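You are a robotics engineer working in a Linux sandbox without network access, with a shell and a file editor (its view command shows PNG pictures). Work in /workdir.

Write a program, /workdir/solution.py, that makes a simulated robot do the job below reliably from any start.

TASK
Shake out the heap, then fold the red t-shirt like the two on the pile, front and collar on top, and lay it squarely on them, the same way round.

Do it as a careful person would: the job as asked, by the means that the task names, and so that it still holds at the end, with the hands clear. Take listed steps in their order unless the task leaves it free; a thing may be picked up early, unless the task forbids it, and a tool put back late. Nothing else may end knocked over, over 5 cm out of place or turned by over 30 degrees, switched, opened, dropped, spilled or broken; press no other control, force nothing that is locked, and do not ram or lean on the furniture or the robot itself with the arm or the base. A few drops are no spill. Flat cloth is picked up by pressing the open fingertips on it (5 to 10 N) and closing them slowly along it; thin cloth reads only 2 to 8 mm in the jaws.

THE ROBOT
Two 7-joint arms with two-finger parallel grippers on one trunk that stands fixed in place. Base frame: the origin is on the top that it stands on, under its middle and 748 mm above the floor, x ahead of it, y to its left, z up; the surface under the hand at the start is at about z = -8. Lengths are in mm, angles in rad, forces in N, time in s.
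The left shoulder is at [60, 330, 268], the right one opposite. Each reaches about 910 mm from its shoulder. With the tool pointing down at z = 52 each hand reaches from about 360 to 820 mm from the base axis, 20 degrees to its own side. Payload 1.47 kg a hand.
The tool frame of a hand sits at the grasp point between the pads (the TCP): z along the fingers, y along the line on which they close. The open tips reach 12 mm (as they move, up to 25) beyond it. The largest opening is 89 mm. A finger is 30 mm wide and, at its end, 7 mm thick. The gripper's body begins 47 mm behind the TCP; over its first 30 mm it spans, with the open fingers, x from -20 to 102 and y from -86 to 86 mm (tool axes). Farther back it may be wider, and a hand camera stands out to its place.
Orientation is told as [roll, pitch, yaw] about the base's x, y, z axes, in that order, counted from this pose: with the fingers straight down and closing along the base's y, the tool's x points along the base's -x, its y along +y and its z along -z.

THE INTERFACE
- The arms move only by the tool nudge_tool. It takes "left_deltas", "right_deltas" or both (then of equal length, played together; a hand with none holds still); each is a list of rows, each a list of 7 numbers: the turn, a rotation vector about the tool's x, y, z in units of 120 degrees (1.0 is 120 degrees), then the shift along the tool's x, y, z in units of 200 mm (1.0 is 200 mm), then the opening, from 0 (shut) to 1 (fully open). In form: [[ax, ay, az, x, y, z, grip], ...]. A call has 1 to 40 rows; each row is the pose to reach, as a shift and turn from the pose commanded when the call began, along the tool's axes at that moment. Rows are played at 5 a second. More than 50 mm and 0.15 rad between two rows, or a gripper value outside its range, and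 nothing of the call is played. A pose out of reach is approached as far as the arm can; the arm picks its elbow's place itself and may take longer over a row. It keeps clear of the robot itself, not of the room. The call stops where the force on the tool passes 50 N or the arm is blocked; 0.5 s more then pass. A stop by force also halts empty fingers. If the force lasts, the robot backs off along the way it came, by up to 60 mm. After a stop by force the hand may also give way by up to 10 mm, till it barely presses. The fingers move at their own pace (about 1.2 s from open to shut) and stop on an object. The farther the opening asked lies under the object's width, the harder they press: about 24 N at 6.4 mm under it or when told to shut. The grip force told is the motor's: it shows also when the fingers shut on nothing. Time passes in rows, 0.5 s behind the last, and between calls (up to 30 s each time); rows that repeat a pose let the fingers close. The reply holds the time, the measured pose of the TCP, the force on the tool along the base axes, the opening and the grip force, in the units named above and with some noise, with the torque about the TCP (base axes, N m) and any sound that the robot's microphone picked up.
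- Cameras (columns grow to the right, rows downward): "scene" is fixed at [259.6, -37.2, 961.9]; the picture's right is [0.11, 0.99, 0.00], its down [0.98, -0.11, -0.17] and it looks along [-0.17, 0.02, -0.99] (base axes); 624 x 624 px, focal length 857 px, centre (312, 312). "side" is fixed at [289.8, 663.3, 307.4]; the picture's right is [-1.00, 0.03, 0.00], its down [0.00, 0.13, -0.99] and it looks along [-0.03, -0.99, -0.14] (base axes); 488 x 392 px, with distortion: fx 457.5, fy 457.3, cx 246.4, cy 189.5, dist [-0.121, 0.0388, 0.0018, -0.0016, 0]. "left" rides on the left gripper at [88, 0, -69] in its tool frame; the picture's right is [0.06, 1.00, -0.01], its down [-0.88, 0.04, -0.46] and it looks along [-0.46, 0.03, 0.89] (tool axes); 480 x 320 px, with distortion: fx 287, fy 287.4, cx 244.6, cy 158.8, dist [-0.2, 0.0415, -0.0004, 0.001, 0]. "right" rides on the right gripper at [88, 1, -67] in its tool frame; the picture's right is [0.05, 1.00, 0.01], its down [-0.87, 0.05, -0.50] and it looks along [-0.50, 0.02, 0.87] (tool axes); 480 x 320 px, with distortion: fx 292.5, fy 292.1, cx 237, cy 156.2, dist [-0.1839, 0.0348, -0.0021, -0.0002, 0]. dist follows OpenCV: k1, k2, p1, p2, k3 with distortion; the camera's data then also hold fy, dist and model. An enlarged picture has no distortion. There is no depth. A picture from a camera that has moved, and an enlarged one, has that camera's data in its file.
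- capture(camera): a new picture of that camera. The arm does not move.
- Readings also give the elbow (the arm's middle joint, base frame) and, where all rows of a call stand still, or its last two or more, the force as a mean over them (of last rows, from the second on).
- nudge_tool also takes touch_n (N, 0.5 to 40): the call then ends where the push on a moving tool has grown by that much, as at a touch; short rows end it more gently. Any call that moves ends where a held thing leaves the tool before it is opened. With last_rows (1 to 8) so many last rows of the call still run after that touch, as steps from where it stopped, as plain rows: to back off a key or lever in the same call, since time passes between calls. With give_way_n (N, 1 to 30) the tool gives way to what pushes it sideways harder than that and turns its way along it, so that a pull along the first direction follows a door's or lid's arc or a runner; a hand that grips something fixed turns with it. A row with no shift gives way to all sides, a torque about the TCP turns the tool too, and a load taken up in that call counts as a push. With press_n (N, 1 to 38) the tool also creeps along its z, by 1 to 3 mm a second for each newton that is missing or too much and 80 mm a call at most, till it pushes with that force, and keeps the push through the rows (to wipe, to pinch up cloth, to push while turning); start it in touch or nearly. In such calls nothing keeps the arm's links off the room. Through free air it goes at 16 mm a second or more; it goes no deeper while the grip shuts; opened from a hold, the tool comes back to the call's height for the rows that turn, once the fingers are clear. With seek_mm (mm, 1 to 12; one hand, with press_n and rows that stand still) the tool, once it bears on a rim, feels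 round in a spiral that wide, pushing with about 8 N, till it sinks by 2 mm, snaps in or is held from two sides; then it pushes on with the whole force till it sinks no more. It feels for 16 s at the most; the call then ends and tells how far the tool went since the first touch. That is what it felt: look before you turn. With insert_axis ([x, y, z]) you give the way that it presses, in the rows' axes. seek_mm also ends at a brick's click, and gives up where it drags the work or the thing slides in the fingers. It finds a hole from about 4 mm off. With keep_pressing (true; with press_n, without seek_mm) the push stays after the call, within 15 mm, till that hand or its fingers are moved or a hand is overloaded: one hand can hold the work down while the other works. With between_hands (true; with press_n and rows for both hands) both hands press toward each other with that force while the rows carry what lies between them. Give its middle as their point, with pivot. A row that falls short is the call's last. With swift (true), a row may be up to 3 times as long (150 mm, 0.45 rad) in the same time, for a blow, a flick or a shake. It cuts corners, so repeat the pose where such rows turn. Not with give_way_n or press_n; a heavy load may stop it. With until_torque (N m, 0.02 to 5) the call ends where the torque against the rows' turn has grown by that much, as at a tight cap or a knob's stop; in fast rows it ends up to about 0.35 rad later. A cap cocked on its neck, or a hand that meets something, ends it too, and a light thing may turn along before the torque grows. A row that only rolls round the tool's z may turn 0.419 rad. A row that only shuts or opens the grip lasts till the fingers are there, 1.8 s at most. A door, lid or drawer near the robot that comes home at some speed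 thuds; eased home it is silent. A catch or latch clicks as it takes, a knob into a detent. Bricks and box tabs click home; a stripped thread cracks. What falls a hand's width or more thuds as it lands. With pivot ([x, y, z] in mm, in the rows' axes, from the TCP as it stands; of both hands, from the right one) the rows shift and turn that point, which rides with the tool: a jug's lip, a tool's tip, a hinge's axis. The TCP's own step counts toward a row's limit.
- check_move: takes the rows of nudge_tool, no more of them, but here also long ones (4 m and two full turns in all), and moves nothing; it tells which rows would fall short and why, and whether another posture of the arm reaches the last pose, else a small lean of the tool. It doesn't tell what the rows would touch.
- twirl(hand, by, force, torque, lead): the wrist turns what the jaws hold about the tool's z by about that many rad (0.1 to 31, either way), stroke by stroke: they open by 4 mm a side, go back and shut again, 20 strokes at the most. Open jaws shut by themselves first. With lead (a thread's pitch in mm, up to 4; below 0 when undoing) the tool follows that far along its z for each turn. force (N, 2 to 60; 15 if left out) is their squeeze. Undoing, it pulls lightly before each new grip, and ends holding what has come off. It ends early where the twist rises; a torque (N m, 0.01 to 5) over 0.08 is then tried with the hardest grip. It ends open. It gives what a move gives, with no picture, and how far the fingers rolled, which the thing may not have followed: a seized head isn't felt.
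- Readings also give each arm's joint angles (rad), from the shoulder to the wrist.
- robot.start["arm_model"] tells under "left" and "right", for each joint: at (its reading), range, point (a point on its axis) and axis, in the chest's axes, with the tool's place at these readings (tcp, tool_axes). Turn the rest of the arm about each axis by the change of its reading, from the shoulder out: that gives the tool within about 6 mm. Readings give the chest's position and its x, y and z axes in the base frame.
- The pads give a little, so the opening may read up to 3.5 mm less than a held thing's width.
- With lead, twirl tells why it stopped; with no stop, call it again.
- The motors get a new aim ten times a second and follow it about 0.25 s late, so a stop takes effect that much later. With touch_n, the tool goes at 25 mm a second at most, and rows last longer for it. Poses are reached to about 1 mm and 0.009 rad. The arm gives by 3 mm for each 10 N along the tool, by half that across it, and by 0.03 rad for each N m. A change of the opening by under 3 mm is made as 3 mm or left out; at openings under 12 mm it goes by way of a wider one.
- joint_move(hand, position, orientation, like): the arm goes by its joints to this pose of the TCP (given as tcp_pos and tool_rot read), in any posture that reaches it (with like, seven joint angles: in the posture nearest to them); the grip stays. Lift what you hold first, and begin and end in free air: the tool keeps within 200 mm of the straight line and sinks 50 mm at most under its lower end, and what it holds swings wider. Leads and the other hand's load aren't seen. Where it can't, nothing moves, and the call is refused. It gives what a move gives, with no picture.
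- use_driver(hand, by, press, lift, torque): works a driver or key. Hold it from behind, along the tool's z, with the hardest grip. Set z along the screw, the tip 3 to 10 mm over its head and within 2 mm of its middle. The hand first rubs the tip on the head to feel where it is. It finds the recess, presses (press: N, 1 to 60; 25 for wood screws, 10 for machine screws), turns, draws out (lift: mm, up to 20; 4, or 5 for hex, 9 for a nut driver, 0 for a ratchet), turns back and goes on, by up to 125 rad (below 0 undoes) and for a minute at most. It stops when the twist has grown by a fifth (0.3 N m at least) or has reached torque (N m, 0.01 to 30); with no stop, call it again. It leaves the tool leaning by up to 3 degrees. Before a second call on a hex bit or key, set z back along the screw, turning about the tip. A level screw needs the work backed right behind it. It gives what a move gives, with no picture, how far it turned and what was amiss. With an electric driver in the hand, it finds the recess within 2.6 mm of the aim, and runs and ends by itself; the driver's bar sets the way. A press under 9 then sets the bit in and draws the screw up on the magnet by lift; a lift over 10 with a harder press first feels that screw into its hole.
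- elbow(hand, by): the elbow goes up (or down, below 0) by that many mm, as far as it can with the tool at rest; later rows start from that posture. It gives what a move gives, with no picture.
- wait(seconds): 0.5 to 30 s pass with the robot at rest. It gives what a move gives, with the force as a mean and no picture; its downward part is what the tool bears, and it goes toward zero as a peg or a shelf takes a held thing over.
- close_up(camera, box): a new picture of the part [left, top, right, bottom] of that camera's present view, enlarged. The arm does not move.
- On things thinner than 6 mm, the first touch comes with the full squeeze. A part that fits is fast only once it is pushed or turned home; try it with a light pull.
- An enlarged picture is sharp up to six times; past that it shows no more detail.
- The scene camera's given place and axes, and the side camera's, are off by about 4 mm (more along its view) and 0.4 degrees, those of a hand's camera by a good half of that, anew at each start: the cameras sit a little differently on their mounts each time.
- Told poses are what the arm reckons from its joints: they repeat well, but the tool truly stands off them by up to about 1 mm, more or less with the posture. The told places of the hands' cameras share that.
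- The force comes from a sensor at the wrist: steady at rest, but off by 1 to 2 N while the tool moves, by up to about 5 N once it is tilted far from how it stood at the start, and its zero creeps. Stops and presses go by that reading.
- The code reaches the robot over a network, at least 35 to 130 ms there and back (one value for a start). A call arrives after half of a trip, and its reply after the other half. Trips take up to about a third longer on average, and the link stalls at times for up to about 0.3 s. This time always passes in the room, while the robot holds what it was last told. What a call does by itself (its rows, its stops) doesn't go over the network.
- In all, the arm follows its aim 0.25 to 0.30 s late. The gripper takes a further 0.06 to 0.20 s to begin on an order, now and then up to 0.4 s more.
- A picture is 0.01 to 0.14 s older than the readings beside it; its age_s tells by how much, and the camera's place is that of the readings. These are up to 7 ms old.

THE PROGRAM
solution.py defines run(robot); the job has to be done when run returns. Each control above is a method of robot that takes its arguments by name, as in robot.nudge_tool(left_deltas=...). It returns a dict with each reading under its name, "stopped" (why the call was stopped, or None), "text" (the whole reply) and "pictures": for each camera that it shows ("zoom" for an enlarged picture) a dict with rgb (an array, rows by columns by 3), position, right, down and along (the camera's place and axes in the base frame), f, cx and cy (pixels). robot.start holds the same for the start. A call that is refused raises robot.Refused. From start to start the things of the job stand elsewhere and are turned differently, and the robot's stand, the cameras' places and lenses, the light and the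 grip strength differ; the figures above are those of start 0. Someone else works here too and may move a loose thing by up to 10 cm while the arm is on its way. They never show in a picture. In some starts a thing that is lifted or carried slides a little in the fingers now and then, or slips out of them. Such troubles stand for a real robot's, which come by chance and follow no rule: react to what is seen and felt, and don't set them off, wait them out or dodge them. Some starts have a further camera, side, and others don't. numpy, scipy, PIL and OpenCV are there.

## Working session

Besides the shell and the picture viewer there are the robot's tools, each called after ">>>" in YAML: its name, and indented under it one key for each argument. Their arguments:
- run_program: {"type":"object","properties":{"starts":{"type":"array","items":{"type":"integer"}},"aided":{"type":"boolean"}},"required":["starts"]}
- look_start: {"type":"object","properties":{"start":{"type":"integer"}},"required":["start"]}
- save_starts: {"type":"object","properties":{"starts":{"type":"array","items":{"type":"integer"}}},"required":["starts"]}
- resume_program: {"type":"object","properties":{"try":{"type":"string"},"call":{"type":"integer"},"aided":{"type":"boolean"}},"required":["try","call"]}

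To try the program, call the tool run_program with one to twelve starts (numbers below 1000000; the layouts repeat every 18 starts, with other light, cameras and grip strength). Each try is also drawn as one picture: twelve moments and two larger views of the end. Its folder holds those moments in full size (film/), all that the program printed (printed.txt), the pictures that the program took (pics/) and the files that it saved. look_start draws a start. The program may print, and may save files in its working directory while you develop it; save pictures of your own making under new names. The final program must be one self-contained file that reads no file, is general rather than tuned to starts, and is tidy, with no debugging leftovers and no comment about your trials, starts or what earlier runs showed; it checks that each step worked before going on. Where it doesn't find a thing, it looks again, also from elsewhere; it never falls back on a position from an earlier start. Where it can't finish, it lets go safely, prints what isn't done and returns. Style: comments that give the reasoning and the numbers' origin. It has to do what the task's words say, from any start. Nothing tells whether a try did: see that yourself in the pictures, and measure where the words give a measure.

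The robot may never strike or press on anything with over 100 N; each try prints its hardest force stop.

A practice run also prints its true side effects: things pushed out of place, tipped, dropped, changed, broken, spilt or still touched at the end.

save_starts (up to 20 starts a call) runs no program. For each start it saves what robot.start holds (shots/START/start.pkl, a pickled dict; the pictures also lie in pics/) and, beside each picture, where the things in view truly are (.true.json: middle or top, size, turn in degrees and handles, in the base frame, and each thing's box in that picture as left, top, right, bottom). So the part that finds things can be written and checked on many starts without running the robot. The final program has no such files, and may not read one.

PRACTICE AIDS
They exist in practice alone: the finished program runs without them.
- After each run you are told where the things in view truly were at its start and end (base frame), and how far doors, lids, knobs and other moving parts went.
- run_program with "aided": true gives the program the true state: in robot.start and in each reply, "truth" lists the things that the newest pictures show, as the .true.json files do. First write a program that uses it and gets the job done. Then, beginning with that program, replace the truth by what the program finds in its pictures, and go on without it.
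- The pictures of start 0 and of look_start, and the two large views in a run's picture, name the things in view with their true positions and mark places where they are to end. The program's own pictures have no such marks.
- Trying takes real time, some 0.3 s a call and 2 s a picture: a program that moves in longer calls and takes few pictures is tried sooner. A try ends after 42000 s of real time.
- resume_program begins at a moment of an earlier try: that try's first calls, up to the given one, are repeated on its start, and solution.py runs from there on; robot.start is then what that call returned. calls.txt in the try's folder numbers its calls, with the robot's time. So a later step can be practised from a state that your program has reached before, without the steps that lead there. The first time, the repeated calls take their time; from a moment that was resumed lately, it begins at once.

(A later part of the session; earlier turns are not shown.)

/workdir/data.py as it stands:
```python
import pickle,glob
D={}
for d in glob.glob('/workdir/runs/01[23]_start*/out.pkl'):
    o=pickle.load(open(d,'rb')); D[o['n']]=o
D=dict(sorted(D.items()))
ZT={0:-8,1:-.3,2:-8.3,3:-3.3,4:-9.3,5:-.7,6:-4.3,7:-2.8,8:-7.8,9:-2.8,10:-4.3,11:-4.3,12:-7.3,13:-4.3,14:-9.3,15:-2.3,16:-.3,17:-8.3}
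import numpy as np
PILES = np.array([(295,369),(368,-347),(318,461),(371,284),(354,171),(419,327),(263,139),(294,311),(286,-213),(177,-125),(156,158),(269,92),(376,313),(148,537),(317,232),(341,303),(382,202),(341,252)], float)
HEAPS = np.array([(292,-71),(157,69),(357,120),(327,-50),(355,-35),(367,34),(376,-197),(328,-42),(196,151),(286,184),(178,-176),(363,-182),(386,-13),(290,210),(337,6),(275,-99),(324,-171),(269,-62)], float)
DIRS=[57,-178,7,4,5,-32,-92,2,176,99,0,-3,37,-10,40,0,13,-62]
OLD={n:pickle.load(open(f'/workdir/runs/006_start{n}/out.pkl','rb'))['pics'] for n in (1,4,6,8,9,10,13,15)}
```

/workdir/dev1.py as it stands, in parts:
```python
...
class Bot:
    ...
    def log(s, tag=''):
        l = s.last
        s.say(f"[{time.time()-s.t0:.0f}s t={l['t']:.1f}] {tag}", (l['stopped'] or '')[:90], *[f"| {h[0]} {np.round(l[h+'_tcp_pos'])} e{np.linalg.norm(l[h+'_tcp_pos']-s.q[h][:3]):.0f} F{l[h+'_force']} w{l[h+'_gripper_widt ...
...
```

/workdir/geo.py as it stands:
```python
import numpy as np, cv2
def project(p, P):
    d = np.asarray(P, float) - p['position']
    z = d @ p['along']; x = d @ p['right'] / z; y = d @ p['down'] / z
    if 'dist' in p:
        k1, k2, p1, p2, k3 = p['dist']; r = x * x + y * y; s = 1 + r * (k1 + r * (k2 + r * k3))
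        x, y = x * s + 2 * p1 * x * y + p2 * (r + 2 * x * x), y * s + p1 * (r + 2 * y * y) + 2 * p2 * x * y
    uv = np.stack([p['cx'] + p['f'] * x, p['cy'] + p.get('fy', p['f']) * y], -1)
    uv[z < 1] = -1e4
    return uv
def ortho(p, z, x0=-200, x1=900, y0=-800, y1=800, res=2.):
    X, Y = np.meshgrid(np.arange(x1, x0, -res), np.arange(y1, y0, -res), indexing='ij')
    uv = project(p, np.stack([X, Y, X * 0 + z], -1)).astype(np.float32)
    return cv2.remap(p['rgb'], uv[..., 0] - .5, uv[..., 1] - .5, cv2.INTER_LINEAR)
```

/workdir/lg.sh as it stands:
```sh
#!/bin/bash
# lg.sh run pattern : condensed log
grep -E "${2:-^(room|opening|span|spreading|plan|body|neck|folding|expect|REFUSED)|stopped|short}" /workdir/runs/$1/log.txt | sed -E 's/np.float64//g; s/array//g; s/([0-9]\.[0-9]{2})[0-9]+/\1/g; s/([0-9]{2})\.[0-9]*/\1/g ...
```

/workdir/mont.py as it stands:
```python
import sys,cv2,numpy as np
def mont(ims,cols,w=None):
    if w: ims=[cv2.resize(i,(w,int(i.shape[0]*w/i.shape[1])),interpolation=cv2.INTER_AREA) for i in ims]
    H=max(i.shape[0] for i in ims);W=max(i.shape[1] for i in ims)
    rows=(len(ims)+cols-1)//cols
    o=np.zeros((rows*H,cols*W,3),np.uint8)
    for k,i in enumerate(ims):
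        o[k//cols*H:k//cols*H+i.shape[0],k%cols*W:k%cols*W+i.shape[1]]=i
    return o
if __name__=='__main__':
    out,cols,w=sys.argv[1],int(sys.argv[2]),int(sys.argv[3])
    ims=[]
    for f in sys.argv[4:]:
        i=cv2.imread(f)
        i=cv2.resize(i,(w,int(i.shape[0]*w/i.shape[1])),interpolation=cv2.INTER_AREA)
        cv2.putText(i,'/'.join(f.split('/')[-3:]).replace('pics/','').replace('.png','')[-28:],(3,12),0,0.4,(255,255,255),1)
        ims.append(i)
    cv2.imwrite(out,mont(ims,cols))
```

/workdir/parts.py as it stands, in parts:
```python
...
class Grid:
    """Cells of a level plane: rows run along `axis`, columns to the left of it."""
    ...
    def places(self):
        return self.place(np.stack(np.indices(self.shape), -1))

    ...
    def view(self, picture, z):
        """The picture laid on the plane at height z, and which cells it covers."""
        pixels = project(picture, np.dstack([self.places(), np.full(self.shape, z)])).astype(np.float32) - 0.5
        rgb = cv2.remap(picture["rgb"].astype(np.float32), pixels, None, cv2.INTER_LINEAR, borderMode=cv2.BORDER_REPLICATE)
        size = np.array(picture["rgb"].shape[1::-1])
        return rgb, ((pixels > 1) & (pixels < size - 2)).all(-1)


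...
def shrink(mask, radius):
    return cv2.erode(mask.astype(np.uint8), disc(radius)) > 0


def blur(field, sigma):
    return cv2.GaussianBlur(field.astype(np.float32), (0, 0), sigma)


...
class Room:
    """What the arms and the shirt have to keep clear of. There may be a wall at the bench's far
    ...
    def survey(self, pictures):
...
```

View /workdir/tmp/a.png

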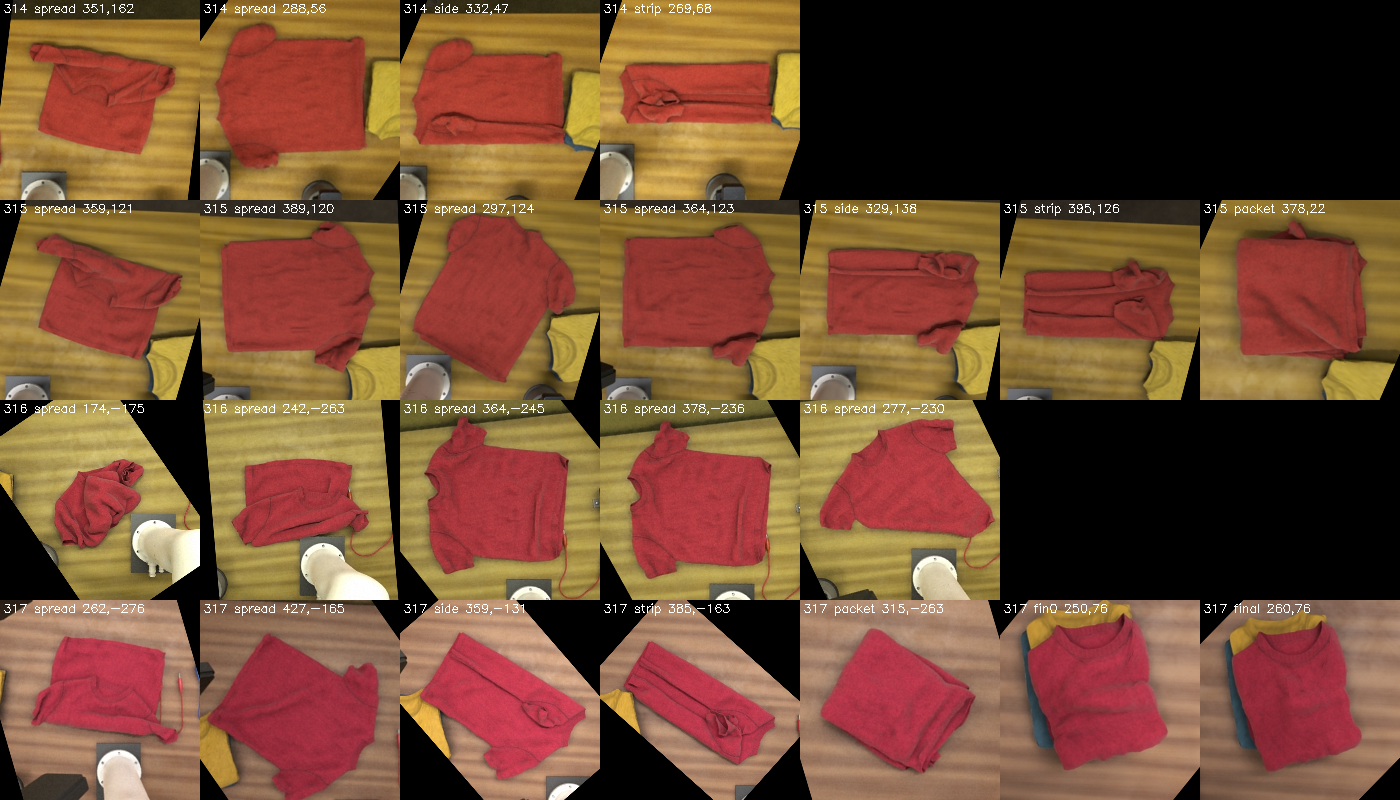

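```bash
cd /workdir && for n in 306 307 308 310 311 313 320 323; do echo "$n $(./lg.sh 019_start$n '^(body.*True|spreading|expect)' 70 | sed -E 's/\[[^]]*\]//g; s/\[.*//' | tr '\n' '|')"; done; python3 st.py '019_start307,019_start311,019_start313,019_start323' 300 5 fin0,final
```

```text
306 spreading False 108 ,|body ,,318,439,2.10,16,|expect 318 439 got   319 438 2.07 38|expect 260 439 got   255 437 3.06 37|expect 170 439 got   171 430 2.56 4.70|expect 170 222 got   171 217 2.92 4.32|
307 spreading False 115 ,|body ,,320,430,3.57,4.0,|expect 320 430 got   320 431 4.09 41|expect 248 430 got   239 432 5.05 38|expect 169 430 got   169 436 3.10 2.61|expect 169 220 got   168 215 1.89 2.04|
308 spreading False 84 ,|body ,,318,436,2.73,-1.0,|expect 318 436 got   318 437 2.77 73|expect 242 436 got   242 439 2.55 65|expect 169 436 got   169 435 3.29 2.76|expect 168 221 got   173 217 4.00 3.90|
310 spreading False 90 ,|body ,,318,437,3.00,8.0,|expect 318 437 got   318 437 2.40 58|expect 251 437 got   250 435 2.62 58|expect 169 437 got   166 431 3.93 14|expect 168 221 got   170 213 5.04 8.62|
311 spreading False 69 ,|body ,,320,437,4.59,-2.0,|expect 320 437 got   320 436 4.10 53|expect 242 437 got   235 435 3.28 45|expect 168 437 got   171 433 2.75 8.06|expect 168 221 got   175 214 3.23 2.35|
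313 spreading False 87 ,|body ,,320,444,3.80,13,|expect 320 444 got   319 443 2.93 58|expect 257 444 got   258 443 3.40 60|expect 169 444 got   169 441 3.58 7.20|expect 169 221 got   171 216 4.05 4.98|
320 spreading False 93 ,|body ,,323,441,2.97,12,|expect 323 441 got   323 441 2.42 52|expect 257 441 got   256 440 2.68 54|expect 166 441 got   159 433 2.84 5.03|expect 166 217 got   162 219 3.97 4.28|
323 spreading False 103 ,|body ,,325,428,2.81,9.0,|expect 325 428 got   324 428 3.06 50|expect 256 428 got   256 430 3.06 50|expect 169 428 got   163 433 4.42 5.32|expect 168 221 got   166 220 2.85 3.51|
```

View /workdir/tmp/a.png

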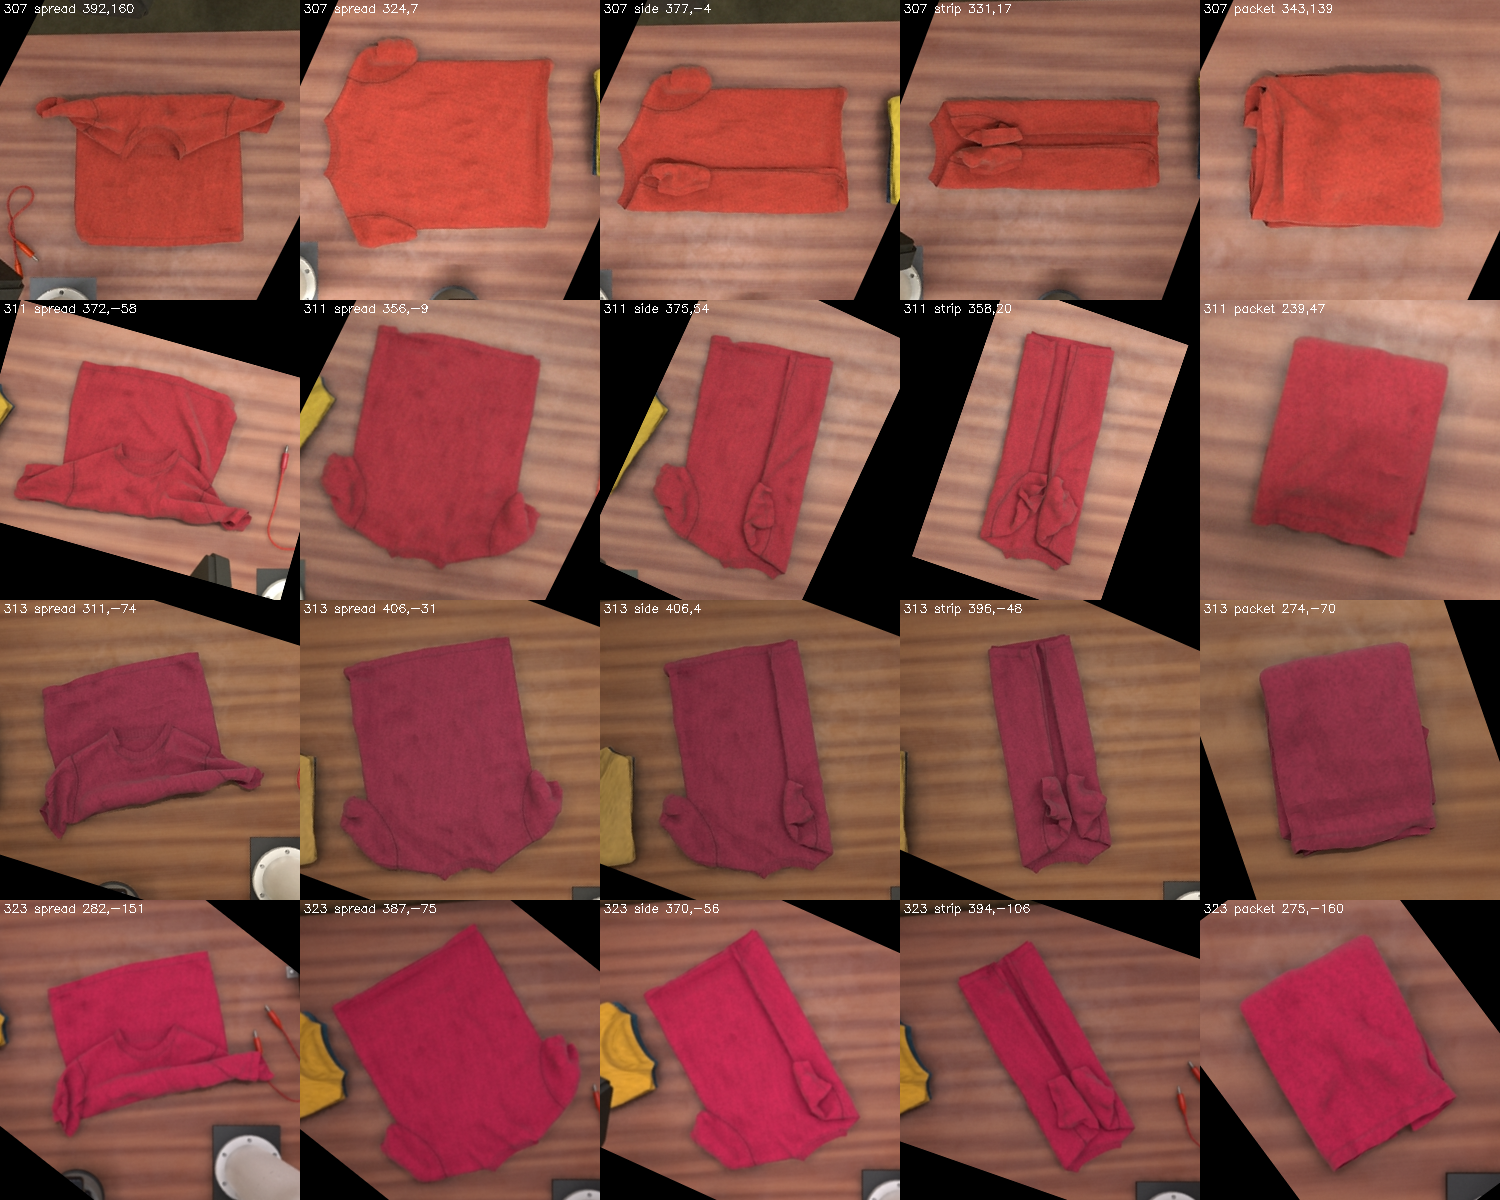

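```bash
cd /workdir && grep -B9 -A8 'hang_left' runs/019_start317/log.txt | sed -E "s/'own_corners': \[\[.*\]\], //" | cut -c1-220; grep -B3 -A5 '^\[276s' runs/019_start316/log.txt | cut -c1-420; grep -m1 '^plan' runs/019_start316/log.txt
```

```text
[1916s t=273.2] approach<pinch<stack<persist<work  | l [ 308 -140  104] F[0.2, -0.1, 0.0] w42.8 el[115 232 544] j7 0.3 | r [ 422 -208  103] F[0.3, 0.0, 0.3] w43.9 el[ 186 -299  536] j7 0.7
   pic 35 packet_left capture<pinch<stack<persist<work {'neck': [279.0, -342.0, 0.0], 'lies_open': 0.25, 'top_z': 43.0}
drift [-0.  0.]
   pic 36 packet_right capture<pinch<stack<persist<work {'neck': [279.0, -342.0, 0.0], 'lies_open': 0.25, 'top_z': 43.0}
drift [ 0. -0.]
[1926s t=274.5] pinch<stack<persist<work  | l [ 308 -140   33] F[0.3, 0.1, 0.4] w43.2 el[147 192 517] j7 0.2 | r [ 422 -208   33] F[0.1, 0.2, 0.7] w43.9 el[ 221 -290  515] j7 0.7
[1971s t=276.8] pinch<stack<persist<work  | l [ 301 -157   29] F[2.4, 0.1, 6.6] w8.5 el[143 179 511] j7 0.2 | r [ 412 -222   28] F[0.4, 2.7, 9.5] w7.6 el[ 216 -294  519] j7 0.7
[2020s t=279.2] follow<stack<persist<work  | l [ 230 -257  296] F[1.2, -1.4, -0.1] w8.5 el[ 59 192 532] j7 0.8 | r [ 344 -329  297] F[-1.5, 0.7, -0.1] w6.9 el[  17 -338  563] j7 0.5
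[2100s t=283.5] follow<travel<stack<persist<work  | l [408 192 298] F[0.7, -2.9, -0.4] w8.1 el[ 76 543 476] j7 -0.5 | r [441  59 298] F[-0.4, 2.5, 0.2] w6.9 el[ 124 -291  556] j7 1.8
   pic 37 hang_left capture<stack<persist<work {'neck': [443.0, 123.0, 90.0], 'lies_open': 0.09, 'top_z': 299.0}
pile drift [0. 0.]
   pic 38 hang_right capture<stack<persist<work {'neck': [437.0, 122.0, 89.0], 'lies_open': 0.1, 'top_z': 299.0}
pile drift [-0.  0.]
[2153s t=285.8] follow<aim_collar<stack<persist<work  | l [294 161 153] F[0.9, -3.2, 0.9] w8.1 el[ 89 536 481] j7 -0.4 | r [322  25 152] F[-0.6, 2.8, 0.0] w6.9 el[  65 -307  565] j7 1.3
   pic 39 half_left capture<collar_error<aim_collar<stack<pe {'neck': [387.0, 99.0, 37.0], 'lies_open': 0.17, 'top_z': 154.0}
   pic 40 half_right capture<collar_error<aim_collar<stack<pe {'neck': [387.0, 99.0, 37.0], 'lies_open': 0.17, 'top_z': 153.0}
   ends [] sides []
collar error 0 0
drift [-0. -0.]
[138s t=72.7] pinch<shake_out<spread<work  | l [  94 -112   27] F[-0.4, 0.7, 3.0] w42.1 el[ 69 186 528] j7 -0.7 | r [ 252 -256   27] F[0.1, -0.2, 1.0] w42.4 el[  55 -334  566] j7 0.1
[229s t=75.8] pinch<shake_out<spread<work  | l [ 106 -126   27] F[-1.0, 0.7, 8.0] w1.9 el[ 73 178 524] j7 -0.7 | r [ 248 -238   26] F[-0.3, -0.1, 6.5] w3.5 el[  59 -331  566] j7 0.1
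[276s t=77.4] follow<shake_out<spread<work  | l [ 131 -124  178] F[-0.3, 0.1, -0.3] w1.6 el[ 62 284 562] j7 -0.6 | r [ 278 -242  191] F[-0.3, 0.0, 0.2] w3.5 el[ -27 -363  551] j7 0.2 left hand out of reach, approached as far as the arm can: row 5 (row 5: the arm would meet the other arm; short by 11.0 mm and 0.0 rad)
[294s t=78.3] follow<shake_out<spread<work  | l [ 130 -124  177] F[-0.3, 0.1, -0.3] w1.6 el[ 62 284 562] j7 -0.6 | r [ 292 -248  232] F[0.1, 0.2, 0.5] w3.5 el[ -27 -370  550] j7 0.2 left hand out of reach, approached as far as the arm can: row 1 (row 1: the arm would meet the other arm; short by 57.0 mm and 0.017 rad)
[312s t=79.1] let_go<spread<work  | l [ 132 -125  183] F[0.1, 0.4, 0.0] w1.6 el[ 62 287 563] j7 -0.6 | r [ 279 -242  192] F[-0.2, 0.1, 0.5] w3.5 el[ -26 -369  550] j7 0.3 left hand out of reach, approached as far as the arm can: row 1 (row 1: the arm would meet the other arm; short by 9.0 mm and 0.0 rad)
[361s t=80.9] let_go<spread<work  | l [ 106 -126   37] F[0.0, 0.2, 0.6] w1.6 el[ 71 184 527] j7 -0.7 | r [ 249 -238   36] F[0.1, -0.3, 3.9] w3.5 el[  49 -337  565] j7 0.1
[400s t=82.5] let_go<spread<work  | l [ 106 -126   98] F[-0.1, 0.4, 0.1] w35.6 el[ 69 218 544] j7 -0.8 | r [ 248 -238   95] F[0.2, -0.1, 0.4] w35.6 el[ -11 -364  555] j7 0.1
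[409s t=83.7] withdraw<let_go<spread<work  | l [106 -86 195] F[-0.1, 0.4, -0.1] w35.6 el[ 60 297 564] j7 -0.8 | r [ 305 -181  192] F[0.1, 0.0, 0.5] w35.6 el[  16 -350  562] j7 0.2
plan 16 {'left': [[95.82, -108.59, -3.83, 0.76, -0.11, -0.1, 42.0], [184.95, -61.93, 2.17, -0.08, 0.15, -0.01, 0.0]], 'right': [[245.25, -258.03, -3.83, 3.38, 0.29, 0.07, 42.0], [184.95, -478.07, 2.17, 2.55, 0.37, -0.25, 0.0]]}
```

```bash
cd /workdir && python3 - <<'E'
import pickle,cv2,numpy as np
from mont import mont
ims=[]
for n in (307,314,315,317):
    P=pickle.load(open(f'/workdir/runs/019_start{n}/pics.pkl','rb'))
    ims+=[np.ascontiguousarray(p['rgb'][...,::-1]) for p in P[2:4]]
a=mont(ims,4); cv2.imwrite('tmp/a.png',cv2.resize(a,None,fx=.8,fy=.8,interpolation=cv2.INTER_AREA))
E
```

```text
(no output)
```

View /workdir/tmp/a.png

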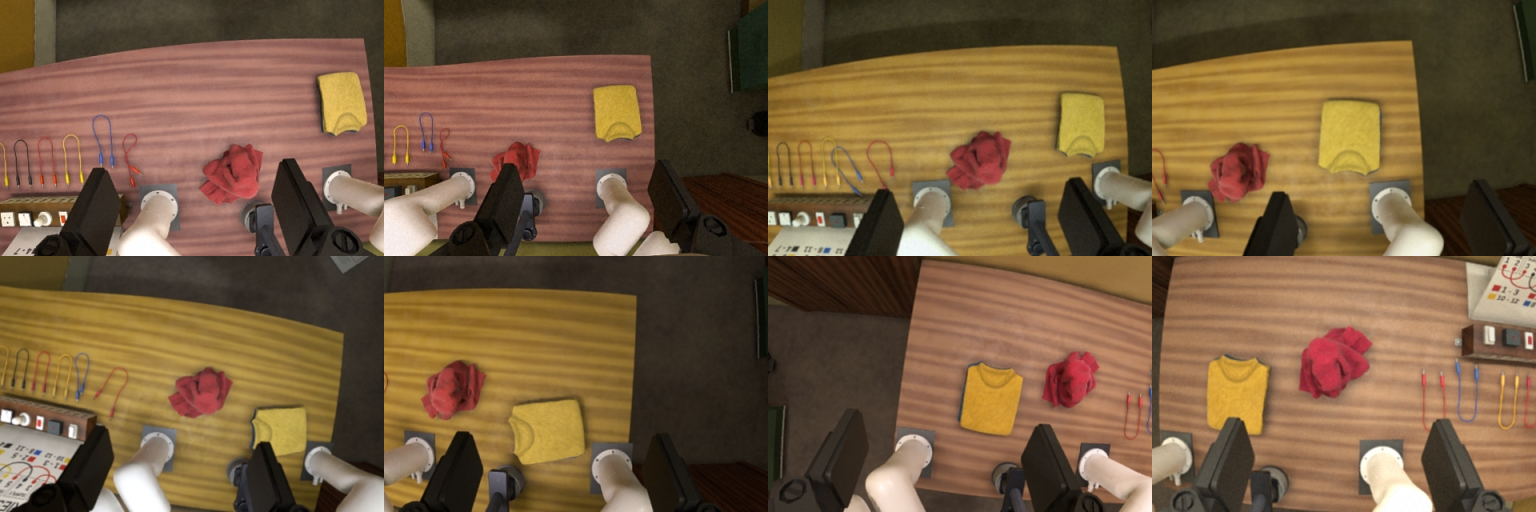

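```bash
cd /workdir && cat > t9.py <<'E'
import pickle,glob,numpy as np
from parts import *
def floor_beyond(pictures, ahead, depth):
    FLOOR=-748
    grid = Grid((1000, 0), (400, 700), 5.0)
    shown, greys = True, []
    for p in pictures:
        rgb, seen = grid.view(p, FLOOR); eye = p["position"]
        crossing = eye[:2] + (grid.places() - eye[:2]) * eye[2] / (eye[2] - FLOOR)
        shown = shown & seen & (crossing @ ahead > depth + 10)
        g=np.log(rgb.sum(-1) + 20); greys.append(blur(g, 1.5) - blur(g, 6))
    shown = shrink(shown, 12)
    if shown.sum()<500: return 0,0,0
    a,b=(np.sign(g[shown]-np.median(g[shown])) for g in greys)
    bench=Grid((400,0),(80,200),5.).view(p,0)[0].sum(-1)
    return shown.sum(), (a*b).mean(), np.median(rgb.sum(-1)[shown])/np.median(bench)
out={}
for d in sorted(glob.glob('runs/01[4-9]_*')):
    try: P=pickle.load(open(d+'/pics.pkl','rb'))
    except: continue
    V=[p for p in P if 'overviews' in p['who']][:2]
    if len(V)<2: continue
    r=Room(); r.survey(V); n,c,br=floor_beyond(V,r.ahead,r.depth)
    out.setdefault(int(d.split('start')[1])%18,[]).append(f'{r.depth:.0f}/{n//1000}k/{c:.2f}/{br:.2f}')
for k in sorted(out): print(k,*out[k])
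E
OMP_NUM_THREADS=1 timeout 550 python3 t9.py
```

```text
0 660/0k/0.00/0.00 668/1k/0.26/0.85 664/0k/0.00/0.00 660/0k/0.00/0.00
1 616/3k/0.33/0.40 612/10k/0.60/0.30 612/18k/0.44/0.40 616/10k/0.45/0.42
2 724/0k/0.00/0.00 728/0k/0.00/0.00 728/0k/0.00/0.00
3 744/0k/0.74/0.88 740/0k/0.00/0.00
4 744/0k/0.00/0.00 736/0k/0.00/0.00 740/0k/0.00/0.00 724/0k/0.00/0.00
5 748/0k/0.00/0.00 744/0k/0.00/0.00 744/0k/0.00/0.00
6 724/0k/0.00/0.00 752/0k/0.00/0.00 752/0k/0.00/0.00 720/0k/0.00/0.00
7 708/0k/0.28/0.73 704/1k/0.16/1.13 704/0k/0.00/0.00 704/0k/0.00/0.00 716/0k/0.00/0.00
8 580/14k/0.38/0.39 584/13k/0.54/0.55 580/12k/0.39/0.34 584/11k/0.54/0.36
9 624/4k/0.58/0.44 620/4k/0.42/0.30 620/9k/0.47/0.29 612/5k/0.60/0.38
10 564/10k/0.00/0.78 564/9k/0.02/0.71 564/11k/0.02/0.71
11 720/0k/0.50/1.21 716/0k/0.00/0.00 716/0k/0.00/0.00 724/0k/0.00/0.00 688/0k/0.00/0.00
12 760/2k/-0.08/1.06 752/0k/0.00/0.00 756/0k/0.00/0.00 756/0k/0.00/0.00
14 712/0k/0.00/0.00 704/0k/0.00/0.00 704/0k/0.00/0.00 704/1k/0.28/0.80
15 652/3k/0.42/0.88 644/0k/0.56/0.72
16 696/1k/0.58/1.12
17 668/2k/0.15/0.81 660/2k/0.32/0.94 664/0k/0.15/0.67 664/1k/0.36/0.75
```

```bash
cd /workdir && sed -i 's/greys.append(blur(g, 1.5) - blur(g, 6))/g=blur(g,1.5); greys.append(g-ndimage.gaussian_filter1d(g,6))/; s/shrink(shown, 12)/shrink(shown, 5)/' t9.py && OMP_NUM_THREADS=1 timeout 550 python3 t9.py | sed -E 's#[0-9]+/([0-9]+k/[-0-9.]+)/[0-9.]+#\1#g'; cat t4.py
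```

```text
0 1k/0.09 3k/0.12 0k/-0.01 0k/-0.00
1 7k/0.33 14k/0.39 22k/0.37 14k/0.39
2 0k/0.00 0k/0.00 0k/0.00
3 3k/0.15 0k/0.00
4 0k/0.00 0k/0.00 2k/-0.03 0k/0.00
5 0k/0.00 0k/0.00 0k/0.16
6 0k/0.00 0k/0.00 0k/0.00 0k/0.00
7 1k/0.01 5k/0.10 0k/0.00 1k/0.15 1k/0.11
8 18k/0.26 17k/0.51 16k/0.31 15k/0.34
9 8k/0.53 8k/0.39 13k/0.34 9k/0.56
10 14k/0.03 13k/0.03 15k/-0.01
11 2k/-0.04 0k/-0.07 0k/0.00 0k/-0.14 0k/0.00
12 4k/0.02 0k/0.00 0k/0.00 0k/0.00
14 0k/0.00 0k/0.00 0k/-0.10 2k/0.12
15 7k/-0.05 2k/0.05
16 5k/0.09
17 6k/-0.06 4k/0.04 4k/-0.02 3k/-0.05
from data import *; from parts import *; import time,sys; from mont import mont
from multiprocessing import Pool
np.set_printoptions(precision=0,suppress=True,linewidth=200)
RO=pickle.load(open('tmp/rooms.pkl','rb'))
def f(n):
    t=time.time(); r=RO[n]; c,st=plan_stacking(r); s=f'{n} stack {c:.0f} {np.array(st[0])} {st[1:]}'
    p=D[n]['heapZ'] if n in D else OLD[9][0]; g=Grid(HEAPS[n],330); o=Outline(g,red_cloth(*g.view(p,ZT[n]+4),1.)); G=corner_pairs(o,[])[0]
    c,(a,up)=plan_opening(G,416,320,430,r)
    s+=f' | open {c:.0f} {a} {np.degrees(angle_of(up)):.0f} {time.time()-t:.0f}s'
    G=[Grip(a+25*up+k*143*left_of(up),-up,24,8) for k in (1,-1)]
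    c,pl,tr=plan_spreading(G,False,320,430,st,r)
    s+=f' | spread {c:.0f} (lay {best_cost(tr,r):.0f} fold {np.array([f(pl) for f in folding_costs(320,430,st,r)])} margin {r.margin(figure(SHIRT_SHAPE,*pl,320,430)).min():.0f}) {pl[0]} {np.degrees(angle_of(pl[1])):.0f} {time.time()-t:.0f}s'
    print(s,flush=True)
    P=[D[n]['survey_left'],D[n]['survey_right']] if n in D else OLD[9][:2]; g=Grid((380,0),(420,660),3.2); X=g.places(); A,B=(g.view(p,0)[0] for p in P)
    im=np.where(X[...,1:]>0,A,B); m=r.margin(X)<0; im[m]=im[m]*.5+[0,30,110]; im[...,1]=np.maximum(im[...,1],r.grid.read(r.heights,X)*.9); im=im.astype(np.uint8)
    cv2.polylines(im,[((figure(SHIRT_SHAPE,*pl,320,430)-g.origin)/g.cell)[:,::-1].astype(np.int32)],True,(255,255,255)); im=im[::-1,::-1,::-1].copy(); cv2.putText(im,str(n),(3,14),0,.5,(255,255,255),1); return im
if __name__=='__main__': cv2.imwrite('tmp/a.png',mont(Pool(2).map(f,[int(a) for a in sys.argv[1:]] or range(18),1),4))
```

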